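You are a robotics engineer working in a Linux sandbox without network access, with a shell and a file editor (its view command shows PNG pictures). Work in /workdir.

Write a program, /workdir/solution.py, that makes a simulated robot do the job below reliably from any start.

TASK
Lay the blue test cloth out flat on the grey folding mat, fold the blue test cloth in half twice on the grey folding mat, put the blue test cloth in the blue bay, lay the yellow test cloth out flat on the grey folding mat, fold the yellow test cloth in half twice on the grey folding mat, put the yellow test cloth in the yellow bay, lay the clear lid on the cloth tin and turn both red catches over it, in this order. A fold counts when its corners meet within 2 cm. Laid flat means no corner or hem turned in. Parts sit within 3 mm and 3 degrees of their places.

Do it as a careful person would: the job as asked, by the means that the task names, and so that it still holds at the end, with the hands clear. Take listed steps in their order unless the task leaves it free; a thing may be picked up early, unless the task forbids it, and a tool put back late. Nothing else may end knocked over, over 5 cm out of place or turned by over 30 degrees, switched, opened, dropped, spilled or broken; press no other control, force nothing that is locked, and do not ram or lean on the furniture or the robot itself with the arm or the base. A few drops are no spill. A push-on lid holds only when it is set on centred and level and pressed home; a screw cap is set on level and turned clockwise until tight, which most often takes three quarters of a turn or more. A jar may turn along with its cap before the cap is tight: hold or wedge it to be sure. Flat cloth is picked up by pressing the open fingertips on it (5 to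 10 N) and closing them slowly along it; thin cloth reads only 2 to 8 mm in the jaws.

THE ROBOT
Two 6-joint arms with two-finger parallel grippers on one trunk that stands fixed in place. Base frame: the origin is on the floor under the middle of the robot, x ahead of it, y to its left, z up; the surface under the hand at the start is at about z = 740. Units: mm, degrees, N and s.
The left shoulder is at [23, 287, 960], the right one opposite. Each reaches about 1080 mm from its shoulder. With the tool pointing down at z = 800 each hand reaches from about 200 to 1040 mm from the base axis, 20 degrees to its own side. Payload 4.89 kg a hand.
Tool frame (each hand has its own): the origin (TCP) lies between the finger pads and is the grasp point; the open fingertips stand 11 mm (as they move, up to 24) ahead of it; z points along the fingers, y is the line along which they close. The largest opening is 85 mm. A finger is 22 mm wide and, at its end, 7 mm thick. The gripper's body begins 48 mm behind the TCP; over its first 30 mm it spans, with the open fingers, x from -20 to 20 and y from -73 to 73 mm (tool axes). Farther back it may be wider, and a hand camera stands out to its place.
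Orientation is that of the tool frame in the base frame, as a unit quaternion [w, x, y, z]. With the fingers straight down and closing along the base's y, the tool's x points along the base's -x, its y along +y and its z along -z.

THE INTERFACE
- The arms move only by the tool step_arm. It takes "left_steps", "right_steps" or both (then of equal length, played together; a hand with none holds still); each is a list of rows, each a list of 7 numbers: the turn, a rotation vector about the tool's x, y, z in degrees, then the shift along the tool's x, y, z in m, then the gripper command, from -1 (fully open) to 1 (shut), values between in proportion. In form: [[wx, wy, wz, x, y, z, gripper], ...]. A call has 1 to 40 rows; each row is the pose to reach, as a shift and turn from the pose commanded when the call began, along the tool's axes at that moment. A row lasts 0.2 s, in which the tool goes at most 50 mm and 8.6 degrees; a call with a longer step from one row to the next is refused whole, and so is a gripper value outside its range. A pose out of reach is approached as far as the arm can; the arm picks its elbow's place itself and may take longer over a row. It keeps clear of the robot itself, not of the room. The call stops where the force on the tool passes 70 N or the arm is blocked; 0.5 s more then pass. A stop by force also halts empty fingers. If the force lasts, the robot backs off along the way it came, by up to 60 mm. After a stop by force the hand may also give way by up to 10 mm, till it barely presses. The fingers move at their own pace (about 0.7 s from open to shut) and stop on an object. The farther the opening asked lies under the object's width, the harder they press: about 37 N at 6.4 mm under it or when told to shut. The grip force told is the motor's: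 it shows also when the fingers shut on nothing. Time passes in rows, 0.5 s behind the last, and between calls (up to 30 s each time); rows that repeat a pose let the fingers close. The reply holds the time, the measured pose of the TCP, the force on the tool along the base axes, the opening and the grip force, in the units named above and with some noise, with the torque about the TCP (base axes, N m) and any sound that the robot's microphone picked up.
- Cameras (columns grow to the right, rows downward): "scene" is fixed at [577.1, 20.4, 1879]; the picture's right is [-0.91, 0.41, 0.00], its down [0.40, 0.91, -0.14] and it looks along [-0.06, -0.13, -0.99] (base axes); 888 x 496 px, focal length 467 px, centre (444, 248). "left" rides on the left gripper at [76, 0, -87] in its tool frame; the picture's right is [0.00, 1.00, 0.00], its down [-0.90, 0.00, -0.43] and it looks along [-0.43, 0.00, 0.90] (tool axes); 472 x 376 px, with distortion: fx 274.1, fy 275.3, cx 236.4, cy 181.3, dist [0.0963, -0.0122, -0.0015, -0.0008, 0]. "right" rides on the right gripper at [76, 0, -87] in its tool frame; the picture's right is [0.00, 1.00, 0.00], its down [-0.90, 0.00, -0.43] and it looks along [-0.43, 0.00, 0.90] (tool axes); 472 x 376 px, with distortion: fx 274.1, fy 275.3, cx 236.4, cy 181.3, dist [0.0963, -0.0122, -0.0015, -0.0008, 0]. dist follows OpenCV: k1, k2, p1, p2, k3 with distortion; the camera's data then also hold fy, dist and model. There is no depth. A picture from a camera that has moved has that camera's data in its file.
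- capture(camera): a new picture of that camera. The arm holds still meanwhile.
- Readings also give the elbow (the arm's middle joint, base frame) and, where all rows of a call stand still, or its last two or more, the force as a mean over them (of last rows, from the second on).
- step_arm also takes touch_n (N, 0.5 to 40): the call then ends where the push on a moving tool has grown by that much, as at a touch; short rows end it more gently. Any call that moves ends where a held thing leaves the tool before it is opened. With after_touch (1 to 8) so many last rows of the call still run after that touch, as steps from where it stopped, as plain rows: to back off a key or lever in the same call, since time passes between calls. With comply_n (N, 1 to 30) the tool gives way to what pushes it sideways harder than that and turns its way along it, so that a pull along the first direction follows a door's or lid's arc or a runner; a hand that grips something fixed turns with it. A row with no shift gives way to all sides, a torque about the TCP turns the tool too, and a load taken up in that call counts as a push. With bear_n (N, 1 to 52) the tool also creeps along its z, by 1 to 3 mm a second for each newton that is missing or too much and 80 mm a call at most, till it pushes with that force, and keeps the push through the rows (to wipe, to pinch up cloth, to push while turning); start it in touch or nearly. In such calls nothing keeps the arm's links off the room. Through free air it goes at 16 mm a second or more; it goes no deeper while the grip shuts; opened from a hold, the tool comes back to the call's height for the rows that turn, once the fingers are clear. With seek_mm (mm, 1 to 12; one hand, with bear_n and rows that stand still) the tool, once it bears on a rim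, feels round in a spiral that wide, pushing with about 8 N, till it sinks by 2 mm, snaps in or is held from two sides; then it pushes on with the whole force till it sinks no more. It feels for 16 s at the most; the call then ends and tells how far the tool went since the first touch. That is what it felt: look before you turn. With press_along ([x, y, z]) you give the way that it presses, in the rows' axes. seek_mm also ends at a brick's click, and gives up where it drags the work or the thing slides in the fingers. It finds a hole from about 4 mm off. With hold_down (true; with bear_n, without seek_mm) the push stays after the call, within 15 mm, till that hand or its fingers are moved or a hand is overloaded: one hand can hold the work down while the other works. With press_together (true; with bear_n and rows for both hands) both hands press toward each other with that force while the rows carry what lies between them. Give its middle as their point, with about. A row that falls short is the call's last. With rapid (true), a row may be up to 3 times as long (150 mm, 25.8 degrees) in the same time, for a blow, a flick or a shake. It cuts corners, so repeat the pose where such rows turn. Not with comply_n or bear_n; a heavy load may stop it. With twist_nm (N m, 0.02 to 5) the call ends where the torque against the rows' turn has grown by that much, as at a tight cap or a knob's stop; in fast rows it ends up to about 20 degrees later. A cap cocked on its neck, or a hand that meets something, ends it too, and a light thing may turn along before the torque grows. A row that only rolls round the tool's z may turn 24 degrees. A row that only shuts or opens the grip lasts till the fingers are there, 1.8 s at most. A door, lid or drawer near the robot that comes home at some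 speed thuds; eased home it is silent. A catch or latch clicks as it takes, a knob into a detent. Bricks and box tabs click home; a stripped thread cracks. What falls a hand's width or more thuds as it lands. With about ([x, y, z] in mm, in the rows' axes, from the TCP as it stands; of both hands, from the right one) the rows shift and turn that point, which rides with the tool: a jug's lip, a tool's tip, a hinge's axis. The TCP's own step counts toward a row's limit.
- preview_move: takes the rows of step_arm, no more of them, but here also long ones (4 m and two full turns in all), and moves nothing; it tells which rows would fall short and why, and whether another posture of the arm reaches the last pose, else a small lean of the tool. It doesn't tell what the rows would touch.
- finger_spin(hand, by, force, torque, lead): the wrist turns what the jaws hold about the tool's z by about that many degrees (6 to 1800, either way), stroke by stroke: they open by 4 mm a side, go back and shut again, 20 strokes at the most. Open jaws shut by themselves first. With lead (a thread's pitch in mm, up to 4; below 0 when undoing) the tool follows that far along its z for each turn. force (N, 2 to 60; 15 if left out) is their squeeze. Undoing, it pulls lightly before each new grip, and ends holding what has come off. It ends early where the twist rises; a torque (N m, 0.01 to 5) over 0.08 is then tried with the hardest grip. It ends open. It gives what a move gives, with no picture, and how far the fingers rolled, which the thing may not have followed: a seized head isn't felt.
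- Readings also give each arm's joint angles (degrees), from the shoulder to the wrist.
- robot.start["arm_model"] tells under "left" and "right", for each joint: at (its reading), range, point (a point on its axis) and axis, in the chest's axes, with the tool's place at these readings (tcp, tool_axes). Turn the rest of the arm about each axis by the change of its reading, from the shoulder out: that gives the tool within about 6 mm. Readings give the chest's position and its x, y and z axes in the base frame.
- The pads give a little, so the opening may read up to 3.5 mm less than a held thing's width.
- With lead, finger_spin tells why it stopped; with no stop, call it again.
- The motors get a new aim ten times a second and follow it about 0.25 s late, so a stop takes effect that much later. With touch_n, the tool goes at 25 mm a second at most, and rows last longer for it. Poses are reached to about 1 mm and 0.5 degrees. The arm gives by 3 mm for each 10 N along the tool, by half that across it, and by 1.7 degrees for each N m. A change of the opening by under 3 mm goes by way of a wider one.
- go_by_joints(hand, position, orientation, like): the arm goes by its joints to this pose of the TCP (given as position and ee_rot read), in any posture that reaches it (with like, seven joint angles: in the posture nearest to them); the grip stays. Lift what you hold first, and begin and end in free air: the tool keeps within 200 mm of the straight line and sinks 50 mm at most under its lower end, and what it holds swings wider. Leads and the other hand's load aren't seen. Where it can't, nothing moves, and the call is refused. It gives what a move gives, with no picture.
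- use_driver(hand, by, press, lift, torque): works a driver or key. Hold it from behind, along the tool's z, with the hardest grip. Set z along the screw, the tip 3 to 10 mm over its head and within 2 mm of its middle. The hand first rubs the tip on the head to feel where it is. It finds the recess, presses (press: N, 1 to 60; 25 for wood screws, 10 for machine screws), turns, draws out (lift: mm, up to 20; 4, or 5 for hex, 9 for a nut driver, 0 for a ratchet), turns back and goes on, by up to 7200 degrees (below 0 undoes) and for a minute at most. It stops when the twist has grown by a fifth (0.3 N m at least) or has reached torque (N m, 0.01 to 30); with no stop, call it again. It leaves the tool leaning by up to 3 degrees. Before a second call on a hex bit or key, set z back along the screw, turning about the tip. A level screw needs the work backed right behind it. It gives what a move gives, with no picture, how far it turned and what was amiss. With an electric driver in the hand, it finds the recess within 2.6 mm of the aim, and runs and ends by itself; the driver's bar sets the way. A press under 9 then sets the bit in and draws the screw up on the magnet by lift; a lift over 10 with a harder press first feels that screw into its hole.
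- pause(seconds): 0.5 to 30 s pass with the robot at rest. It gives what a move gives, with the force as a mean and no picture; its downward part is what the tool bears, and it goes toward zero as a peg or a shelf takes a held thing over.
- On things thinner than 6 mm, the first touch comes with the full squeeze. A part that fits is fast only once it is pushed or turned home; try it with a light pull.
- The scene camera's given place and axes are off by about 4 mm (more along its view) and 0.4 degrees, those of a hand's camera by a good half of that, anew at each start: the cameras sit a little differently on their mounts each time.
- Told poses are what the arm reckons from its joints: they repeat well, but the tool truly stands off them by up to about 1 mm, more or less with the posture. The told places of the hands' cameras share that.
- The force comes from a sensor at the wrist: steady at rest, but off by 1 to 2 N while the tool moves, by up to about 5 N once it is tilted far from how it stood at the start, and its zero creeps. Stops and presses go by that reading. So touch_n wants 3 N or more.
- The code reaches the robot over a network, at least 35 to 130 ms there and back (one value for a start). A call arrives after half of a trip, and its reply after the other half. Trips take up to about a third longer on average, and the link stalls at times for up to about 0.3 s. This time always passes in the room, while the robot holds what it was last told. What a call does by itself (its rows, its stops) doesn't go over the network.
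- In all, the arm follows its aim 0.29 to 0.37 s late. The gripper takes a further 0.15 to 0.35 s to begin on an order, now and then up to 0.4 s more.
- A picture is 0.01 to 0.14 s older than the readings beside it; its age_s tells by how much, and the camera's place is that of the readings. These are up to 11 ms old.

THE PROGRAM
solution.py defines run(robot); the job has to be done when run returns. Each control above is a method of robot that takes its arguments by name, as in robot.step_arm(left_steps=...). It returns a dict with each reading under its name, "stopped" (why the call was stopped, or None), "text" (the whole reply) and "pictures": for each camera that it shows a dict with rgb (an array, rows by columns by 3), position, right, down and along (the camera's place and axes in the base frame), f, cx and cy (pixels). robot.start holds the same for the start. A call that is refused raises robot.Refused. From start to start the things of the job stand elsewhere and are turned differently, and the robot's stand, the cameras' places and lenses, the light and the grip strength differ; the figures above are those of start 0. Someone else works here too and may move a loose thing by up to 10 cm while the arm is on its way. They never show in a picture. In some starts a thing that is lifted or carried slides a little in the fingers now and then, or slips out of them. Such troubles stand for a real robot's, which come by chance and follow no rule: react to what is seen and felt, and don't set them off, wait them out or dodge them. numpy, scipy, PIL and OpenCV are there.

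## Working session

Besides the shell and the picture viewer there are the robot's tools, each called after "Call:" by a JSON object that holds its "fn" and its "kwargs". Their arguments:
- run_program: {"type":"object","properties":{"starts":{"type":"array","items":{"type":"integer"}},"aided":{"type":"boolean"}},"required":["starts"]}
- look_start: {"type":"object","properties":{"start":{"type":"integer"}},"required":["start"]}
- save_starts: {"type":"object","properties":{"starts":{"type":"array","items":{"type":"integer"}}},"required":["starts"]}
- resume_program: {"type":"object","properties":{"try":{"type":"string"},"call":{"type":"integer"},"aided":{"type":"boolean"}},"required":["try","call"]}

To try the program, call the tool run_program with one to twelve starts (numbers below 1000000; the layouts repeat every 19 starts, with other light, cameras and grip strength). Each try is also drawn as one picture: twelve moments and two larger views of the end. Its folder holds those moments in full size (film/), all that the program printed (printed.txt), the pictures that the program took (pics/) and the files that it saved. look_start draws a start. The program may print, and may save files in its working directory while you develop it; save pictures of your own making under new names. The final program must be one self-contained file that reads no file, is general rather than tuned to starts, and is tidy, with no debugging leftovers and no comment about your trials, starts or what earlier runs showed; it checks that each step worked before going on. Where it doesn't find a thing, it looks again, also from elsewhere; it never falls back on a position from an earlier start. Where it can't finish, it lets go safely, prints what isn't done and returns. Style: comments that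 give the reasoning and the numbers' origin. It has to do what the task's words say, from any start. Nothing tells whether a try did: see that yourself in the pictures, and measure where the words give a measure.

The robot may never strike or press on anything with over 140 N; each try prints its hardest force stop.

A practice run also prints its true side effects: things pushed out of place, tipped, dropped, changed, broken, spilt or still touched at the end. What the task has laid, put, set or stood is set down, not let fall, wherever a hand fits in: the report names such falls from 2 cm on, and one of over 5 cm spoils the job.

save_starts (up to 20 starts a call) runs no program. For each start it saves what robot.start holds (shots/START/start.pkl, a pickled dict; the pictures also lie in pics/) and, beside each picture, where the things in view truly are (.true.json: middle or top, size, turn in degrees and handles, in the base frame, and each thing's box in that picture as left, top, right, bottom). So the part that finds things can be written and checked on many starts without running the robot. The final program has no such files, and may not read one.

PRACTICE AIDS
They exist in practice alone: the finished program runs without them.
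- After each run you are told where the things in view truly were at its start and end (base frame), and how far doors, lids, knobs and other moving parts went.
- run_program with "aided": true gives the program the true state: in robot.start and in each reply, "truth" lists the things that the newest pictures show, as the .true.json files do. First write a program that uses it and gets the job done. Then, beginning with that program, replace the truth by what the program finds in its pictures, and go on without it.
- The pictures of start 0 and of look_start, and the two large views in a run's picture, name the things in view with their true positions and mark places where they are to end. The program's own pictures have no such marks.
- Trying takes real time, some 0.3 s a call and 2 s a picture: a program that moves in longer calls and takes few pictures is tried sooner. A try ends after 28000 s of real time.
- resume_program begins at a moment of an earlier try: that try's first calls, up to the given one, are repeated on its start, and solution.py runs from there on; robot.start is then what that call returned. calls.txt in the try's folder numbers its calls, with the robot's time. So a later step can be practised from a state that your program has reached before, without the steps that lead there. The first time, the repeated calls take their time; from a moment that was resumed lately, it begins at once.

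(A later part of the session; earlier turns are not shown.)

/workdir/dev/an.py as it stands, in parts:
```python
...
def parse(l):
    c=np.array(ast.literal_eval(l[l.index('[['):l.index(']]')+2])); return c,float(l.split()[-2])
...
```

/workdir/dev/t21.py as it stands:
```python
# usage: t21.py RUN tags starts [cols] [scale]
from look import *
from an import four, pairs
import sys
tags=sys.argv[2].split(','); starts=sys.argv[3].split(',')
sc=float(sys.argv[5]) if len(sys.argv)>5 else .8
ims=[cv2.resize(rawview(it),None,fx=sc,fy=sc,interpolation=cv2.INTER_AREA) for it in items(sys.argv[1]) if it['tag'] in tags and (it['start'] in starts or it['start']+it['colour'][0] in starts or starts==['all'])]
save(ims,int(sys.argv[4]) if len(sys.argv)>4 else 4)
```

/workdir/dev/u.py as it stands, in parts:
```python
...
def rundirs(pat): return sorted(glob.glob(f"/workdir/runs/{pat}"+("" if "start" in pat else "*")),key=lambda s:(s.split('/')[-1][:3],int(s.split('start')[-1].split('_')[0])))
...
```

```bash
cd /workdir/dev; sed -n '/def fold_once/,$p' p4_053.py
```

```text
    def fold_once(self, flat):
        """Lift the cloth by its middle line, so that the halves hang evenly, and lay it down toward the tin."""
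        arms = self.arms
        quad = flat.quad()
        near, far = quad[:2].mean(0), quad[2:].mean(0)
        along = unit(far - near)
        grips = {"left": pinch(near + 12 * along, along).facing(0), "right": pinch(far - 12 * along, along).facing(0)}
        if not self.take(grips):
            self.release(HANDS)
            return False
        half = norm(far - near) / 2 - 12
        top = MAT_Z + CLOTH / 2 + 14
        goal = self.middle + vec(-12, -70)

        def pose(hand, place, z, yaw=0, tilt=0, step=None):
            return tips(at(place - SIDE[hand] * half * way(yaw), z), down(yaw, vec(0, tilt)), 0, step)

        arms.move({h: [pose(h, (near + far) / 2, MAT_Z + 85, heading(along), 0, 25), pose(h, (near + far) / 2, top, heading(along), 0, 25),
                       pose(h, goal + vec(0, 165), top, 0, 0, 30), pose(h, goal + vec(0, 165), MAT_Z + 130),
                       pose(h, goal + vec(0, 105), MAT_Z + 100, 0, 12, 25), pose(h, goal + vec(0, 40), MAT_Z + 32, 0, 22, 25),
                       pose(h, goal, MAT_Z + 14, 0, 25, 18)] for h in HANDS})
        self.release(HANDS, vec(0, -1), 24)
        self.held = [goal + vec(-half, 0), goal + vec(half, 0)]
        return True

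    def press(self, first, last, shares, depth):
        """Press a crease flat, so that it stays where it is. It runs counterclockwise between two corners."""
        along = unit(last - first)
        path = []
        for share in shares:
            spot = first + share * (last - first) + 9 * left_of(along)
            grip = Grip(spot, spot, 63, heading(along) + 90).facing(45)
            path += [grip.pose(63, 34), grip.pose(63, 8, 14), grip.pose(63, depth, 5), (), grip.pose(63, 34, 20)]
        self.arms.move({"right": [(path[0][0] + 50 * UP, *path[0][1:])] + path})

    def hem_offsets(self, rim, inward):
        """How far inside a guess the outermost hem lies at each of the left hand's fingers, as its camera sees it."""
        plan = Plan(self.arms.look("left"), rim, vec(60, 60), z=MAT_Z + 2, mm=0.5, grey=self.bench.grey)
        depths = np.arange(-25, 30, 0.5)
        # The fingers hide their own places, so the hem is traced on both sides of each.
        lines = rim + np.outer((-38, -14, 14, 38), left_of(inward))[:, None] + np.outer(depths, inward)
        colour = plan.sample(cv2.GaussianBlur(plan.cloth_colour(self.colour), (0, 0), 2), lines)
        found = depths[np.argmax(colour > 0.5, axis=1)]
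        dbg('HEM', found)
        return found.reshape(2, 2).mean(1)

    def fold_again(self, strip):
        arms = self.arms
        quad = strip.quad()
        vertex, rim = quad[1:3].mean(0), (quad[0] + quad[3]) / 2
        inward = left_of(unit(quad[0] - quad[3]))
        lower, upper = pinch(rim, inward).facing(-90), pinch(vertex - 13 * inward, inward).facing(90)
        lower.lean, upper.lean = -OPT['back2'] * inward, -5 * inward
        grips = {"left": lower, "right": upper}
        arms.move({"right": [(at(vertex + 60 * inward, 900), upper.axes(), 45)], "left": [lower.pose(45, 100), lower.pose(45, 25), (), ()]})
        rim = rim + self.hem_offsets(rim, inward).mean() * inward
        tell(self.colour, 'hover')
        margin = OPT['margin']
        land = 0.4 * margin

        def shifted(edge, lean):
            lower.start = lower.end = rim + (edge + 11 * np.cos(np.radians(lean))) * inward
            lower.lean = lean * inward
            return lower.pose(lower.wide, -lower.press, 4)

        edge = land - margin
        lower.press = 0.0
        shifted(edge, -OPT['back2'])
        self.bear({"left": lower}, OPT['light'], 25)
        goal = land
        for _ in range(4):
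            arms.move({"left": [shifted(edge, -OPT['back2']), shifted(goal, -OPT['back2']), (), ()]}, pressed=True)
            edge, goal = goal, self.hem_offsets(rim, inward).max() + land
            tell(self.colour, 'drag')
            if goal < edge + 1.2:
                break
        rock = shifted(edge, 0)
        lower.press += 1.5 + (5 - OPT['light']) * GIVE
        arms.move({"left": [rock, shifted(edge, OPT['lean2']), ()]}, pressed=True)
        arms.look("left"); tell(self.colour, 'rock')
        self.bear({"right": upper}, 8)
        shares = [*np.linspace(1, 0, 7), 0, 0]
        arms.play({h: [g.pose(g.wide * now, -g.press * min(1, 0.3 + 4 * now))[:2] + (g.wide * then,) for now, then in zip(shares, shares[1:])]
                   for h, g in grips.items()}, pressed=True)
        dbg('GRIP', *[arms.gap(h) for h in grips], 'edge', edge)
        if min(map(arms.gap, HANDS)) < 1:
            arms.look("left"); tell(self.colour, 'empty')
            shares = [*np.linspace(0, 1, 7), 1, 1]
            arms.play({h: [g.pose(g.wide * now, -g.press * min(1, 0.3 + 4 * now))[:2] + (g.wide * then,) for now, then in zip(shares, shares[1:])]
                       for h, g in grips.items()}, pressed=True)
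            arms.move({h: [g.pose(g.wide, 80, 20)] for h, g in grips.items()}, pressed=True)
            return False
        middle, half = (lower.end + upper.end) / 2, norm(lower.end - upper.end) / 2
        onward = vec(self.sense, 0)
        goal = vec(self.mat.centre[0] + (25 if self.sense < 0 else 0), max(self.mat.centre[1] - 120, -250))

        def pose(hand, place, z, yaw=90, tilt=0, step=None, gap=0):
            lean = -way(yaw) * (grips[hand].lean @ inward) - onward * tilt
            return tips(at(place + SIDE[hand] * half * way(yaw), MAT_Z + z), down(-SIDE[hand] * 90 + yaw - 90, lean), gap, step)

        yaw, tilt = heading(-inward), OPT['tilt2']
        arms.move({h: [pose(h, middle, 70, yaw, 0, 20), pose(h, middle, 148, yaw, 0, 20), pose(h, goal - 160 * onward, 148, 90, 0, 30),
                       pose(h, goal - 160 * onward, 130), ()] for h in HANDS}, pressed=True)
        arms.look("left"); tell(self.colour, 'hang')
        arms.move({h: [pose(h, goal - 102 * onward, 100, 90, 0.5 * tilt, 25), pose(h, goal - 38 * onward, 32, 90, 0.9 * tilt, 25),
                       pose(h, goal, 15, 90, tilt, 18)] for h in HANDS})
        self.release(HANDS, 0.5 * onward, 24)
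        self.held = [goal + vec(0, -half), goal + vec(0, half)]
        return True

    def stow(self, packet, bay):
        arms = self.arms
        onward = vec(self.sense, 0)
        for attempt in range(3):
            spot = self.held[0] + vec(0, -2 + 5 * attempt) - 6 * attempt * onward
            grip = Grip(spot + 12 * onward, spot, 50, 90).facing(90)
            grip.lean = -onward * 18
            arms.move({"right": [grip.pose(50, 80), grip.pose(50, 20), grip.pose(50, 2, 9), ()]})
            shares = [*np.linspace(1, 0, 6), 0, 0]
            arms.play({"right": [grip.pose(50 * now, 2 + 2 * (1 - now))[:2] + (50 * then,) for now, then in zip(shares, shares[1:])]})
            dbg('GRIP', arms.gap("right"))
            if arms.gap("right") > 1:
                break
            arms.go("right", *grip.pose(0, 60)[:2])
        diagonal = turn(UP, bay.yaw)[:2, :2] @ vec(self.sense, -1)

        def pose(place, z, lean, spin=0, step=25, gap=0):
            return tips(at(place, z), down(90 + bay.yaw - self.sense * spin, vec(0, -lean)), gap, step)

        end, spin = bay.centre + diagonal * vec(60, 58), OPT['spin4']
        if OPT['stow'] == 'hang':
            entry = bay.centre - 105 * diagonal
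            arms.move({"right": [pose(spot - 25 * diagonal, MAT_Z + 90, 20), pose(spot - 55 * diagonal, MAT_Z + 190, 35),
                                 pose(entry, MAT_Z + 225, 35, spin), (), ()]})
            arms.look("right"); tell(self.colour, 'entry')
            arms.move({"right": [pose(bay.centre - 55 * diagonal, MAT_Z + 180, 30, spin), pose(end - 25 * diagonal, 790, 23, spin), pose(end, 760, 23, spin, 12), ()]})
        else:
            entry = bay.centre - vec(100, 92) * diagonal
            arms.move({"right": [pose(spot + 0.15 * (entry - spot), MAT_Z + 70, 10), pose(entry, MAT_Z + 120, 20, spin), ()]})
            arms.look("right"); tell(self.colour, 'entry')
            arms.move({"right": [pose(bay.centre - vec(25, 5) * diagonal, MAT_Z + 90, 20, spin), pose(end - vec(22, 10) * diagonal, 778, 23, spin, 18), pose(end, 760, 23, spin, 12), ()]})
        place = arms.pos("right")
        arms.move({"right": [(None, None, 22), (), (place + 30 * UP, None, None, 12), (place + vec(0, 50, 130),)]})
        return True
```

```bash
cd /workdir/dev; cat > t24.py <<'E'
# corner offsets per layer through fold 2
import sys,numpy as np
from u import rundirs
from an import parse
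np.set_printoptions(linewidth=200,suppress=True)
keys=sys.argv[2:]
f=lambda v:'('+','.join(f'{x:.0f}' for x in v)+')'
for d in rundirs(sys.argv[1]):
    seq=[]
    for l in open(d+'/log.txt'):
        w=l.split()
        if l.startswith('TRUE'): seq.append((w[1],w[2],parse(l)[0]))
        if l.startswith('KW'): seq.append(('KW',None,dict(x.split('=') for x in w[1:])))
    order=None; s=''
    for tag,col,c in seq:
        if tag=='KW': kw=c; continue
        if tag=='fold1':
            i=np.argsort(c[:,0]); near=sorted(i[:2],key=lambda k:c[k,2]); far=sorted(i[2:],key=lambda k:c[k,2])
            order=near+far; q=c[order]
            s=d.split('start')[1]+col[0]+' '+' '.join(kw.get(k,'') for k in keys)+' F1 n'+f(q[1]-q[0])+' f'+f(q[3]-q[2]); hov=''
        if order is not None:
            q=c[order]
            if tag in('hover','rock'): hov=' -> n'+f(q[1]-q[0])+' f'+f(q[3]-q[2])
            if tag=='hang': print(s+hov); hung=True
            if tag in('hang','fold2','bay') and np.ptp(q[:,0])<200:
                print('      ',tag.ljust(6),*[f(np.r_[q[k,:2]-q[:,:2].mean(0),q[k,2]-742]).ljust(14) for k in range(4)])
        if tag=='it0': order=None
E
python3 t24.py 054 grab bite4 lay; python3 t21.py 054 shut4,carry,bay 97b,98b,100b,105b 3 0.8
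```

```text
95b plough 24 brush F1 n(-5,4,15) f(1,2,9) -> n(-4,2,14) f(-2,1,8)
       hang   (-49,-63,7)    (3,15,1)       (-6,-8,1)      (51,56,59)    
       fold2  (-20,-63,1)    (13,21,1)      (29,-5,1)      (-22,47,7)    
95b plough 34 floor F1 n(1,1,0) f(-2,-4,10) -> n(3,-1,1) f(-5,-4,9)
       hang   (-6,-2,10)     (-28,-10,20)   (18,8,10)      (16,3,19)     
       fold2  (6,0,1)        (-8,-14,1)     (6,10,2)       (-4,4,14)     
96b soft 18 brush F1 n(-7,2,13) f(22,11,0) -> n(-4,2,14) f(22,11,0)
       hang   (-0,7,11)      (-16,-4,8)     (4,-11,27)     (12,8,7)      
       fold2  (2,3,9)        (0,-8,1)       (-8,-5,5)      (6,10,16)     
       bay    (3,6,13)       (-3,12,3)      (-10,-22,6)    (10,6,16)     
96y soft 18 brush F1 n(-1,-2,1) f(-4,-6,1) -> n(1,-4,1) f(-5,-6,1)
       hang   (-7,6,8)       (-7,-8,10)     (3,7,4)        (11,-6,12)    
       fold2  (-2,8,2)       (-3,-6,4)      (-2,4,1)       (8,-6,1)      
       bay    (-4,4,3)       (2,-2,5)       (-6,2,3)       (8,-4,3)      
97b plough 24 brush F1 n(7,2,0) f(7,-4,6) -> n(8,1,1) f(7,-4,7)
       hang   (-2,9,8)       (-12,0,15)     (-8,0,16)      (20,-9,16)    
       fold2  (-3,8,3)       (-0,-6,1)      (3,10,1)       (1,-12,8)     
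97b plough 24 brush F1 n(-17,18,1) f(-14,-13,16) -> n(-16,19,1) f(-15,-13,16)
       hang   (-26,-1,22)    (-24,0,11)     (12,5,6)       (38,-4,22)    
       fold2  (-2,-6,0)      (0,-7,1)       (8,16,11)      (-6,-3,36)    
       bay    (-20,-32,5)    (-6,31,3)      (52,-36,13)    (-26,37,27)   
98b plough 24 floor F1 n(1,-6,1) f(-7,-5,2) -> n(5,-5,1) f(-9,-6,2)
       hang   (-6,8,6)       (-10,-6,19)    (-6,4,7)       (22,-7,19)    
       fold2  (8,5,1)        (-30,-5,1)     (14,7,1)       (6,-6,3)      
       bay    (-46,-2,3)     (-14,48,5)     (37,-76,47)    (24,32,3)     
99b soft 18 floor F1 n(-2,-2,13) f(-2,-5,11) -> n(2,-2,12) f(-2,-11,11)
       hang   (-10,8,8)      (-18,-2,12)    (2,4,5)        (26,-10,13)   
       fold2  (2,6,1)        (-6,-4,1)      (2,3,2)        (2,-6,11)     
99b soft 26 brush F1 n(3,-4,14) f(-4,2,7) -> n(6,-5,13) f(-5,2,6)
       hang   (1,10,5)       (-16,-8,20)    (-3,-4,7)      (19,2,25)     
       fold2  (-0,3,15)      (-6,-13,0)     (12,6,16)      (-6,3,17)     
99b soft 18 floor F1 n(4,1,1) f(-6,-1,1) -> n(2,2,0) f(-6,-3,-1)
       hang   (-6,-6,17)     (-16,14,10)    (-4,-0,13)     (24,-7,25)    
       fold2  (-26,-15,12)   (9,10,1)       (7,7,4)        (10,-2,2)     
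100b soft 26 brush F1 n(-2,4,30) f(-1,-4,9) -> n(2,1,32) f(-3,-7,9)
       hang   (8,-8,13)      (-32,-2,24)    (4,8,8)        (21,2,32)     
       fold2  (11,-6,1)      (-10,3,1)      (10,4,1)       (-10,-0,13)   
       bay    (-33,-28,3)    (-19,51,3)     (74,-73,3)     (-22,49,11)   
100y plough 24 brush F1 n(1,1,8) f(-5,-11,11) -> n(5,1,9) f(-6,-14,12)
       hang   (1,-0,6)       (-22,-0,27)    (1,8,4)        (19,-7,27)    
       fold2  (-12,1,8)      (4,5,17)       (-12,7,2)      (19,-13,2)    
101b plough 24 brush F1 n(-1,4,2) f(-8,-12,22) -> n(2,4,0) f(-11,-13,20)
       hang   (-14,-6,12)    (-16,0,7)      (4,10,2)       (26,-5,14)    
       fold2  (3,0,1)        (-5,-2,1)      (4,7,1)        (-3,-5,20)    
       bay    (4,-0,3)       (-5,4,3)       (4,6,3)        (-3,-10,19)   
101y plough 24 brush F1 n(1,3,3) f(-1,-3,2) -> n(3,2,3) f(-3,-3,2)
       hang   (-6,3,5)       (-7,0,9)       (4,1,7)        (10,-4,14)    
       fold2  (-4,5,1)       (-2,6,4)       (-2,-3,1)      (7,-7,1)      
101y soft 26 floor F1 n(-22,19,5) f(4,1,0) -> n(-20,19,5) f(7,1,0)
       hang   (2,-14,20)     (-22,4,11)     (8,0,13)       (10,10,5)     
       fold2  (8,-12,3)      (-6,8,8)       (4,-4,0)       (-6,8,1)      
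       bay    (10,-19,7)     (-16,9,5)      (8,1,2)        (-2,9,3)      
102b plough 24 brush F1 n(-2,4,2) f(-6,-5,12) -> n(2,4,0) f(-10,-5,12)
       hang   (-19,0,11)     (-19,-2,10)    (13,6,5)       (26,-4,17)    
       fold2  (2,0,1)        (-5,-9,1)      (5,8,2)        (-2,0,15)     
       bay    (2,-0,3)       (-2,-1,3)      (4,5,7)        (-4,-3,18)    
102y soft 26 brush F1 n(3,-2,1) f(8,4,8) -> n(6,-3,1) f(6,3,11)
       hang   (-12,7,11)     (-12,-2,13)    (6,-4,12)      (18,-1,13)    
       fold2  (0,10,6)       (-4,1,6)       (-0,-3,4)      (4,-8,1)      
       bay    (-2,2,11)      (-0,-3,11)     (0,1,9)        (2,-1,3)      
104b soft 26 floor F1 n(-7,14,21) f(-3,1,4) -> n(-6,13,21) f(-6,-1,4)
       hang   (2,-11,18)     (-24,-7,16)    (10,14,8)      (12,5,9)      
       fold2  (2,2,1)        (-5,-20,1)     (0,12,2)       (2,6,7)       
       bay    (-2,2,5)       (-16,-7,2)     (4,4,6)        (14,1,3)      
105b soft 18 brush F1 n(1,1,0) f(-1,0,7) -> n(3,0,1) f(-3,-1,6)
       hang   (-5,-2,4)      (-21,-1,13)    (7,4,9)        (18,-2,14)    
       fold2  (5,-1,5)       (-7,-3,1)      (0,5,4)        (1,-0,9)      
       bay    (-10,-60,17)   (-19,32,3)     (48,2,3)       (-19,26,5)    
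106b soft 26 floor F1 n(7,-3,7) f(6,1,5) -> n(10,-5,7) f(1,2,4)
       hang   (-3,4,5)       (-9,-5,11)     (2,6,4)        (11,-5,7)     
       fold2  (-2,2,1)       (-6,-8,0)      (4,6,2)        (4,2,2)       
       bay    (-8,-2,3)      (-14,-0,3)     (7,2,3)        (14,1,7)      
12
```

View /workdir/dev/v/s.jpg

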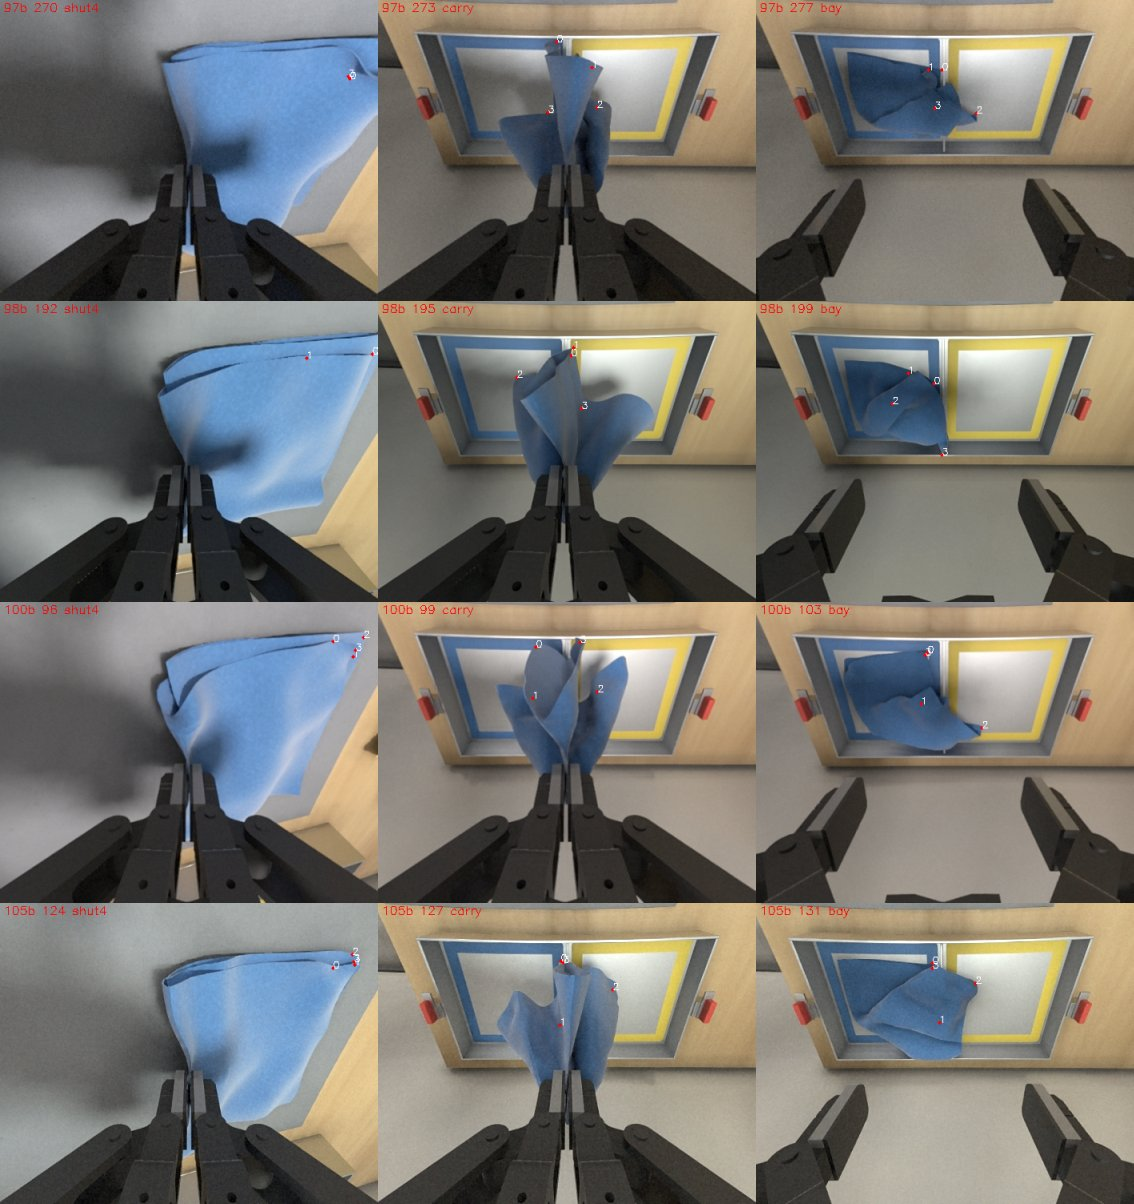

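```bash
cd /workdir/dev; ls -lt --time-style=+%d_%H:%M *.py | awk '{print $5,$6,$7}' | tr '\n' ';'; echo; for f in e9.py e10.py e11.py e12.py; do echo "== $f"; cat $f | cut -c1-220; done
```

```text
1278 24_01:18 t24.py;2161 24_00:34 an.py;28969 24_00:34 p4_cloth.py;871 24_00:33 f2.py;244 24_00:33 d0.py;12857 24_00:33 p3_bench.py;25263 24_00:33 p4_053.py;308 24_00:31 t30.py;1000 24_00:30 t29.py;1577 24_00:30 t28.py;901 24_00:27 t27.py;894 24_00:12 t26.py;2023 24_00:11 t23.py;545 24_00:11 t25.py;2371 23_23:32 f1.py;12284 23_22:19 p3_050.py;21017 23_22:19 p4_050.py;921 23_21:59 g4.py;1412 23_21:55 t22.py;479 23_21:53 t21.py;514 23_21:52 t20.py;20541 23_21:19 p4_old.py;1141 23_21:11 g2.py;572 23_21:11 t19.py;2463 23_21:06 g1.py;258 23_20:30 d1.py;812 23_20:28 t18.py;1543 23_20:26 t17.py;944 23_20:25 t16.py;1283 23_19:52 t15.py;992 23_19:45 t14.py;554 23_19:43 t13.py;1377 23_19:43 look.py;779 23_19:02 t12.py;15283 23_19:02 p2_see.py;769 23_18:57 t9.py;665 23_18:56 t11.py;1099 23_18:54 t10.py;493 23_18:48 y2.py;10239 23_18:38 p1_base.py;1116 23_18:36 t8.py;292 23_18:24 t7.py;1206 23_18:14 t6.py;13689 23_18:14 x10.py;779 23_18:10 t5.py;2738 23_18:10 u.py;3332 23_18:06 y1.py;822 23_18:03 t4.py;724 23_17:56 two.py;249 23_17:56 e13.py;2484 23_17:56 x13.py;810 23_17:51 e15.py;1234 23_17:31 e14.py;755 23_17:15 e12.py;1208 23_17:09 e11.py;708 23_16:27 raw.py;306 23_15:58 e10.py;474 23_15:44 t3.py;2017 23_15:33 e9.py;5543 23_15:33 x9.py;2260 23_15:33 z_log.py;311 23_15:16 allv.py;1188 23_14:22 seq2.py;346 23_13:58 t2.py;3448 23_13:58 e8.py;9593 23_13:58 x8.py;1633 23_13:56 g3.py;773 23_13:54 after.py;1105 23_13:54 peek.py;1373 23_13:29 e7.py;7351 23_13:29 x6.py;808 23_13:28 g.py;1217 23_13:27 seq.py;528 23_13:15 t1.py;491 23_13:15 e6.py;868 23_13:12 col.py;386 23_13:08 heaps.py;2490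 23_12:54 e5.py;549 23_12:53 allcaps.py;1106 23_12:51 e4.py;1403 23_12:51 x_common.py;1810 23_12:44 e3.py;1137 23_12:37 e2.py;4167 23_12:37 base0.py;555 23_12:36 show.py;935 23_12:33 e1.py;
== e9.py
def run(robot):
    j = Job9(robot); a = j.arms
    a.look('right'); colour = 'blue'
    for W, F, stride, mode in [(60, 6, 6, 'lag'), (85, 7, 5, 'bear'), (60, 7, 8, 'bear'), (60, 3, 6, 'lag'), (80, 6, 5, 'lag'), (60, 6, 8, 'flow'), (60, 6, 8, 'pin'), (44, 6, 8, 'lag')]:
        oc = corners(colour)[:, :2]; oc = oc[np.argsort(oc[:, 1])]
        R, L = oc[:2].mean(0), oc[2:].mean(0); e = unit(L - R); yaw = heading(e)
        before = corners(colour)
        grips = {'left': top_pinch(L - 18 * e, down(yaw - 180), W), 'right': top_pinch(R + 18 * e, down(yaw), W)}
        if mode == 'pin':
            for g in grips.values(): g.end = g.start + left_of(e) * W / 2
        j.touch(grips, F)
        gs = np.arange(W, 19, -stride); 
        def sweep(gs):
            if mode == 'bear':
                a.move({h: [g.pose(gs[0], -g.press)] for h, g in grips.items()}, pressed=True)
                a.play({h: [g.pose(gs[0], -g.press)[:2] + (x,) for x in gs[1:]] for h, g in grips.items()}, pressed=True, bear_n=F)
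            else:
                wob = lambda i: at(e * (1.5 * (i % 2)), 0) if mode == 'flow' else 0
                a.play({h: [(g.pose(l, -g.press)[0] + wob(i), g.axes, x) for i, (l, x) in enumerate(zip(gs, list(gs[1:]) + [gs[-1]]))] for h, g in grips.items()}, pressed=True)
        sweep(gs)
        a.look('scene'); d = corners(colour) - before; o = np.argsort(before[:, 1] + 0.3 * before[:, 0])
        dbg('RES', W, F, stride, mode, 'ideal', (W - gs[-1]) / 2, 'moved', d[o, 0], a.gap('left'), a.gap('right'))
        a.move({h: [g.pose(gs[-1], -g.press)] for h, g in grips.items()})
        back = list(np.arange(gs[-1], 64, 8))
        a.play({h: [(g.pose(l, -g.press + .5)[0] + at(e * 1.5 * (i % 2), 0), g.axes, x) for i, (l, x) in enumerate(zip([back[0]] + back, back + [back[-1]]))] for h, g in grips.items()}, pressed=True)
        a.move({h: [g.pose(back[-1], 40)] for h, g in grips.items()})
        a.look('scene'); dbg('BACK', (corners(colour) - before)[o, 0], cloth(colour)['top_z'])
== e10.py
def run(robot):
    j = Job(robot); a = j.arms
    a.look('right'); colour = 'blue'
    o = j.see(colour); tell(colour, 'it')
    j.fold1(o, colour)
    o = j.see(colour); tell(colour, 'fold1'); j.spy = colour
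    j.fold2(o, colour, 'P', 45, depth=42, force=7)
    o = j.see(colour); tell(colour, 'fold2')
== e11.py
def fold2T(s, o, colour, wide=45, force=6):
    a = s.arms
    q = oblong(o, way(45)); R, L = (q[0] + q[1]) / 2, (q[3] + q[2]) / 2; e = unit(L - R); span = norm(L - R)
    dbg('FOLD2', q)
    r = pinch(R + 12 * e, e, wide, e * 14).face(45)
    s.take({'right': r}, force, 7)
    eye = tips(at(L + 110 * e + 60 * left_of(e), 800), down(-135 + 25, -way(70) * 35), 85)
    a.move({'left': [(eye[0] + 80 * UP, *eye[1:]), eye]})
    P = lambda xy, z, lean, tilt=0, step=15: tips(at(xy, MAT_Z + z), turn(at(left_of(d), 0), tilt) @ down(r.yaw, e * lean), 0, step)
    d = -left_of(e)
    for z, lean in ((50, 24), (85, 24), (130, 10), (205, -28)):
        a.move({'right': [P(r.end + e * z * 0.3, z, lean)]}); a.look('left'); tell(colour, f'z{z}'); dbg('GAP', a.gap('right'))
    goal = s.mat + d * 80
    a.move({'right': [P(goal - d * 190, 205, -28, 0, 30), (), P(goal - d * 50, 32, -28, 24, 25), P(goal, 16, -28, 30, 18)]})
    s.release(['right'], d, 24)
def run(robot):
    j = Job(robot); a = j.arms
    colour = 'blue'
    o = j.see(colour); tell(colour, 'it')
    j.fold1(o, colour, shift=0)
    o = j.see(colour); tell(colour, 'fold1')
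    fold2T(j, o, colour)
    o = j.see(colour); tell(colour, 'fold2')
== e12.py
def run(robot):
    j = Job(robot); a = j.arms
    colour = 'blue'
    a.look('right'); tell(colour, 'it')
    for gl, gr, hold in ((5, 3.5, 0), (5, 3.5, 8), (0, 0, 0), (0, 0, 8)):
        c = corners(colour)[:, :2]; m = c.mean(0)
        grips = {'left': plough(c[2], unit(m - c[2]), 39), 'right': plough(c[0], unit(m - c[0]), 39)}
        grips['left'].shut, grips['right'].shut = gl, gr
        j.take(grips); a.look('left'); tell(colour, f'held {gl} {gr} {hold}')
        if hold: robot.pause(seconds=hold)
        a.move({h: [g.pose(0, 4, 12), g.pose(25, 4), g.pose(51, 4), (), g.pose(51, 60)] for h, g in grips.items()})
        a.look('left'); a.look('right'); tell(colour, 'free')
    robot.pause(seconds=5); a.look('left'); tell(colour, 'later')
```

```bash
cd /workdir/dev; cat x9.py | cut -c1-240; echo ======; cat e8.py | cut -c1-240; echo =====; cat g1.py g2.py g4.py | cut -c1-240
```

```text
class Grip:
    """Fingers start `wide` apart round `start` and meet at `end`."""
    def __init__(s, start, end, wide, axes, press):
        s.start, s.end, s.wide, s.axes, s.press = start, end, wide, axes, press
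    def pose(s, gap, lift, step=None):
        r = s.rot(gap)
        z = MAT_Z + lift + 11 * abs(r[2, 0]) + (gap / 2 + 3) * abs(r[2, 1])
        return tips(at(s.end + (s.start - s.end) * gap / s.wide, z), r, gap, step)
    more = 0
    def rot(s, gap):
        return turn(at(left_of(s.start - s.end), 0), s.more * (1 - gap / s.wide) ** 2) @ s.axes if s.more else s.axes
def top_pinch(spot, axes, wide=60, press=2.0): return Grip(spot, spot, wide, axes, press)
def plough(rim, inward, yaw, depth=34, margin=14, toe=2, press=1.3, pin=1.0):
    start = rim + inward * (depth - margin) / 2
    return Grip(start, start + pin * (rim + inward * depth - start), depth + margin, down(yaw + wrap(heading(inward) + 90 - yaw, 180), inward * toe), press)
def grey_of(pic, mat):
    pl = Plan(pic, mat, vec(175, 230), mm=4); ok = pl.seen & (np.hypot(pl.red, pl.blue) < 0.25)
    return np.median(pl.rgb[ok], 0)
class Job9(Job):
    def __init__(s, robot):
        s.arms = Arms(robot); s.robot = robot; s.grey = {}
        if 'grey folding mat' not in TRUTH: s.arms.look('scene')
        s.mat = np.array(TRUTH['grey folding mat']['top'][:2])
        s.rng = np.random.default_rng(int(abs(s.arms.pos('right').sum() * 100) + 1000 * robot.start.get('pictures', {}).get('scene', {}).get('f', 0)))
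    def view(s, *a, **kw):
        new = 'right' not in s.grey
        pic = Job.view(s, *a, **kw)
        if new: s.grey['right'] = grey_of(pic, s.mat)
        return pic
    def touch(s, grips, force=6.0):
        """Set the open fingertips down; sets each grip's press so that it bears with that force."""
        a = s.arms
        if not a.move({h: [g.pose(g.wide, 70), g.pose(g.wide, 12), ()] for h, g in grips.items()}): dbg('short'); return False
        zero = {h: a.force(h)[2] for h in grips}
        for g in grips.values(): g.press = 1.5
        for k in range(4):
            if not a.move({h: [g.pose(g.wide, -g.press, 7), (), ()] for h, g in grips.items()}, pressed=k > 0): return False
            felt = {h: a.force(h)[2] - zero[h] for h in grips}
            for h, g in grips.items(): g.press += 2.0 if felt[h] < 1 else (force - felt[h]) / 3.0
            if min(felt.values()) >= 1: break
        dbg('PRESS', *[g.press for g in grips.values()])
        return True
    def grip(s, grips, stride=10, shut=0):
        a = s.arms
        ok = a.move({h: [g.pose(g.wide, 70), g.pose(g.wide, 14), g.pose(g.wide, -g.press, 6), ()] for h, g in grips.items()})
        if not ok: dbg('short'); return False
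        n = int(round(max(g.wide for g in grips.values()) / stride))
        shares = list(np.linspace(1, 0, n + 1)[1:]) + [0]
        a.play({h: [g.pose(g.wide * t, -g.press + 0.5 * (1 - t))[:3] for t in shares] for h, g in grips.items()})
        if any(a.gap(h) > 4 for h in grips):
            a.play({h: [g.pose(0, -g.press + 0.5)[:3]] * 2 for h, g in grips.items()})
        a.move({h: [g.pose(0, 20, 12)] for h, g in grips.items()})
        dbg('GRIP', *[a.gap(h) for h in grips])
        return all(a.gap(h) > 1.0 for h in grips)
    def drape(s, grips, colour, spin, goal, d, hang=137, high=14, tilt=25, drag=30, look=False, slack=0):
        """lift the held crease, turn it by spin, lay it with its middle at goal, moving along d"""
        a = s.arms
        P = {h: g.end for h, g in grips.items()}; R = {h: g.rot(0) for h, g in grips.items()}
        mid = np.mean([p[:2] for p in P.values()], 0)
        def pose(h, c, z, t, k=0, step=None):
            T = turn(UP, spin * t)
            return tips(at(c, z) + T @ at((P[h] - mid) - slack * unit(P[h] - mid), 0), turn(at(left_of(d), 0), tilt * k) @ T @ R[h], 0, step)
        top = MAT_Z + hang + 30
        start = goal - d * (hang + drag)
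        ok = a.move({h: [pose(h, mid, MAT_Z + hang * 0.7, 0, 0, 25), pose(h, mid, top, 0, 0, 25)] for h in grips})
        for cam in (look or ['scene']): a.look(cam)
        tell(colour, 'hang'); dbg('GAPS', *[a.gap(h) for h in grips])
        ok = a.move({h: [pose(h, start, top, 1, 0, 30), (), pose(h, goal - d * 50, MAT_Z + high + 18, 1, .8, 25), pose(h, goal, MAT_Z + high, 1, 1, 18)] for h in grips})
        if not ok: dbg('short drape')
        s.release(list(grips), d, 24)
    def fold1(s, o, colour, spin=45, depth=28, stride=12, **kw):
        q = quad(o); L, R = (q[0] + q[3]) / 2, (q[1] + q[2]) / 2; e = unit(L - R); yaw = heading(e)
        grips = {'left': plough(L, -e, 0, depth), 'right': plough(R, e, 0, depth)}
        dbg('FOLD1', q)
        if not s.grip(grips, stride):
            s.release(HANDS); return False
        d = -way(spin)
        s.drape(grips, colour, spin - (yaw - 90), s.mat + d * 55, d, **kw)
        return True
def oblong(o, u):
    """corners of the outline's four-sided fit: (-u,+v), (-u,-v), (u,-v), (u,+v)"""
    (cx, cy), (w, h), ang = cv2.minAreaRect(o.points.astype(np.float32))
    u = way(heading(u) + wrap(ang - heading(u), 90)); c = vec(cx, cy)
    v = left_of(u); lines = []
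    for n, t in ((-u, v), (-v, u), (u, v), (v, u)):
        d = (o.points - c) @ n; s_ = (o.points - c) @ t
        sel = (d > 0.7 * d.max()) & (np.abs(s_) < 0.8 * np.abs(s_).max())
        k = np.polyfit(s_[sel], d[sel], 1); lines.append((n - k[0] * t, k[1]))
    return np.array([c + np.linalg.solve([lines[i - 1][0], lines[i][0]], [lines[i - 1][1], lines[i][1]]) for i in range(4)])
======
def run(robot):
    j = Job(robot); a = j.arms; rng = j.rng
    pick = lambda *v: v[rng.integers(len(v))]
    colour = 'blue' if rng.random() < .5 else 'yellow'
    held = j.fetch(colour); good = 0
    for it in range(8):
        o = j.see(colour); tell(colour, f'it{it}')
        dbg('AREA', o.area, o.whole, len(o.corners))
        if cloth(colour)['lies_open'] >= (.95 if it < 6 else .9) and it >= 3: break
        if it == 7: return
        oc = corners(colour)[:, :2]
        near = [min(o.corners, key=lambda k: norm(k.tip - c)) for c in oc]
        ok = [norm(k.tip - c) < 20 and sorted(norm(c - d) for d in oc)[1] > 35 for k, c in zip(near, oc)]
        pairs = [(near[i], near[i - 1]) for i in range(4) if ok[i] and ok[i - 1] and norm(oc[i] - oc[i - 1]) > 180]
        if pairs: pair = max(pairs, key=lambda p: sum(min(norm(k.tip - h) for h in held) for k in p) + 0.5 * abs(p[0].tip[1] - p[1].tip[1]))
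        else: pair = j.choose(o, held)
        if pair is None:
            dbg('nopair'); held = j.fetch(colour); continue
        kw = {}
        if pairs and cloth(colour)['lies_open'] > .7:
            kw = dict(kind=pick('B', 'E'), depth=pick(30, 38), tilt=pick(0, 28), high=pick(12, 35))
            dbg('KW', *[f'{k}={v}' for k, v in kw.items()])
        held = j.spread(o, pair, **kw) or held
    for k in range(3):
        q = quad(o); e = unit(q[3] - q[2]); n = left_of(e); dep = pick(30, 38)
        kw = dict(tilt=pick(15, 30), high=pick(12, 25)); dbg('FOLD1', dep, kw, q)
        e2 = unit(q[0] - q[1])
        ok = j.fold({'left': Bite(q[3] - 14 * e, n, dep, -90), 'right': Bite(q[2] + 14 * e, n, dep, 90)}, {'left': q[0] - 14 * e2, 'right': q[1] + 14 * e2}, **kw)
        o = j.see(colour); tell(colour, 'fold1')
        if ok: break
    for k in range(3):
        q = quad(o); e = unit(q[3] - q[0]); n = -left_of(e); dep = pick(32, 40); e2 = unit(q[2] - q[1])
        two = pick(0, 1); kw = dict(tilt=pick(15, 30), high=pick(14, 25), toe=4); dbg('FOLD2', two, dep, kw, q)
        if two:
            bs = {'left': Bite(q[0] + 12 * e, n, dep, 0), 'right': Bite(q[3] - 12 * e, n, dep, 170)}
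            ok = j.fold(bs, {'left': q[1] + 12 * e2, 'right': q[2] - 12 * e2}, **kw)
        else: ok = j.fold({'right': Bite((q[0] + q[3]) / 2, n, dep, 0)}, {'right': (q[1] + q[2]) / 2}, **kw)
        o = j.see(colour); tell(colour, 'fold2')
        if ok: break
    bay = np.array(TRUTH[colour + ' bay']['top'][:2])
    for k in range(3):
        q = quad(o); e = unit(q[3] - q[0]); n = -left_of(e); dep = pick(34, 44); dbg('CARRY', dep, q)
        b = Bite((q[0] + q[3]) / 2, n, dep, 0)
        if j.pinch({'right': b}, toe=6): break
        j.release(['right']); o = j.see(colour)
    half = norm(q[0] - q[1]) / 2; L = 2 * half - dep
    T = lambda xy, z, t, st=None: tips(at(xy, z), down(0, vec(0, -t)), 0, st)
    a.move({'right': [T(b.spot + n * 20, 800, 0, 20), T(b.spot + n * 60, 930, 10)]}); a.look('scene'); tell(colour, 'hang')
    ok = a.move({'right': [T(bay + vec(0, 12 - half), 930, 25), (), T(bay + vec(0, 12 - half), 750 + L, 25, 25), T(bay + vec(0, half - dep - 25), 785, 25, 15), T(bay + vec(0, half - dep), 762, 25, 12)]})
    if not ok: dbg('short bay')
    a.move({'right': [(None, None, 30), (), (a.pos('right') + vec(0, 20, 40), None, None, 15), (a.pos('right') + vec(0, 60, 150),)]})
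    a.move({'right': [(at(bay + vec(-100, 110), 1000), down(0, vec(0, -20)), 85)]}); a.look('right'); tell(colour, 'bay')
=====
def run(robot):
    a, b, f = setup(robot)
    o = f.find(f.middle); q = o.quad(); tell('blue', 'fold1')
    M, N = (q[0] + q[3]) / 2, (q[1] + q[2]) / 2
    across = unit(M - N); along = -left_of(across)
    r = pinch(N, across).facing(90); r.lean = -across * 4
    l = pinch(M - 13 * across, across).facing(-90); l.lean = -across * 5
    grips = {'left': l, 'right': r}
    f.bear({'right': r}, 5)
    def shifted(d, lean, extra=0):
        r.start = r.end = N + d * across; r.lean = across * lean
        return r.pose(45, -r.press - extra, 5)
    a.move({'right': [shifted(16, -4), shifted(16, 0), shifted(15, 28, 1.5), ()]}, pressed=True); a.look('right'); tell('blue', 'drag')
    r.press += 1.5
    f.bear({'left': l}, 8)
    shares = [*np.linspace(1, 0, 10), 0, 0]
    a.play({h: [g.pose(45 * now, -g.press * min(1, 0.3 + now * 4))[:2] + (45 * then,) for now, then in zip(shares, shares[1:])] for h, g in grips.items()}, pressed=True)
    a.look('right'); tell('blue', 'shut')
    def pose(h, d, z, tilt=0, step=None):
        g = grips[h]
        return tips(at(g.end + d * along, MAT_Z + z), down(g.yaw, g.lean - along * tilt), 0, step)
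    a.move({h: [pose(h, 0, 70, 0, 20), pose(h, 0, 140, 0, 20), ()] for h in HANDS}, pressed=True); a.look('right'); tell('blue', 'z140')
    a.move({h: [pose(h, 92, 32, 10, 25), pose(h, 132, 14, 10, 18), ()] for h in HANDS}); tell('blue', 'laid')
    f.release(HANDS, 0 * along, 24)
    o = f.find(f.middle); tell('blue', 'fold2'); q = o.quad()
    rim, inward = q[2:].mean(0), left_of(unit(q[3] - q[2]))
    a.view('right', eye(at(rim, MAT_Z), 110, 90, 50))
    g = plough(rim, inward, 2.5, 26).facing(90)
    f.bear({'right': g}, 5); a.look('right')
    for gap in (26, 19, 11, 0):
        a.play({'right': [g.pose(gap, -g.press * min(1, 0.3 + gap / 12))[:3]] * 2}, pressed=True)
        a.look('right'); tell('blue', f'g{gap}')
    a.move({'right': [tips(at(g.end + 70 * inward, MAT_Z + 80), down(g.yaw), 0, 20), tips(at(g.end + 90 * inward, MAT_Z + 150), down(g.yaw), 0, 20), ()]}, pressed=True); a.look('right'); tell('blue', 'up')
    a.move({'right': [tips(at(g.end + 50 * inward, MAT_Z + 110), down(g.yaw), 0, 20), tips(at(g.end - 20 * inward, MAT_Z + 32), down(g.yaw, 20 * inward), 0, 25), tips(at(g.end - 50 * inward, MAT_Z + 14), down(g.yaw, 20 * inward), 0, 18)]})
    f.release(['right'], -0.3 * inward, 24)
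    a.view('right', eye(at(o.centre - 50 * inward, MAT_Z), 220, 90, 25)); tell('blue', 'again')
def run(robot):
    a, b, f = setup(robot)
    o = f.find(f.middle); tell('blue', 'fold2'); q = o.quad()
    rim, inward = (q[3] + q[0]) / 2, left_of(unit(q[0] - q[3]))
    a.view('right', eye(at(rim, MAT_Z), 110, 0, 50))
    g = plough(rim, inward, 3, 38).facing(0)
    f.bear({'right': g}, 7); a.look('right'); tell('blue', 'bear')
    for gap in (37, 26, 14, 0):
        a.play({'right': [g.pose(gap, -g.press * min(1, 0.3 + gap / 12))[:3]] * 2}, pressed=True)
        a.look('right'); tell('blue', f'g{gap}')
    a.move({'right': [tips(at(g.end + 30 * inward, MAT_Z + 60), down(g.yaw), 0, 20), tips(at(g.end + 60 * inward, MAT_Z + 115), down(g.yaw), 0, 20), ()]}, pressed=True); a.look('right'); tell('blue', 'up')
    a.move({'right': [tips(at(g.end - 0 * inward, MAT_Z + 90), down(g.yaw), 0, 20), tips(at(g.end - 60 * inward, MAT_Z + 32), down(g.yaw, -20 * inward), 0, 25), tips(at(g.end - 80 * inward, MAT_Z + 14), down(g.yaw, -20 * inward), 0, 18), ()
    a.look('right'); tell('blue', 'laid')
    f.release(['right'], 0 * inward, 24)
    a.view('right', eye(at(o.centre - 80 * inward, MAT_Z), 200, 0, 25)); tell('blue', 'again')
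def press(a, spot, yaw, force, wide=63):
    g = Grip(spot, spot, wide, yaw).facing(90)
    a.move({'right': [g.pose(wide, 35), g.pose(wide, 8, 14), g.pose(wide, 3 - force / 3, 6), (), ()]})
    dbg('NOTE', a.force('right'))
    a.move({'right': [g.pose(wide, 35, 20)]}, pressed=True)
def run(robot):
    a, b, f = setup(robot)
    o = f.find(f.middle); q = o.quad(); tell('blue', 'fold1')
    side = lambda: a.view('right', eye(at(q[1:3].mean(0), MAT_Z), 130, 90, 50))
    side(); tell('blue', 'before')
    along = unit(q[2] - q[1]); inward = left_of(along)
    for shares in ((-70, 70), (-92, -35, 35, 92)):
        for s in shares:
            press(a, q[1:3].mean(0) + s * along + 9 * inward, heading(along) + 90, 10)
        side(); tell('blue', 'pressed')
    o = f.find(f.middle); tell('blue', 'fold1')
    OPT.update(drag2=19, lean2=24, tilt2=25)
    f.fold_again(o); o = f.find(f.middle); tell('blue', 'fold2')
```

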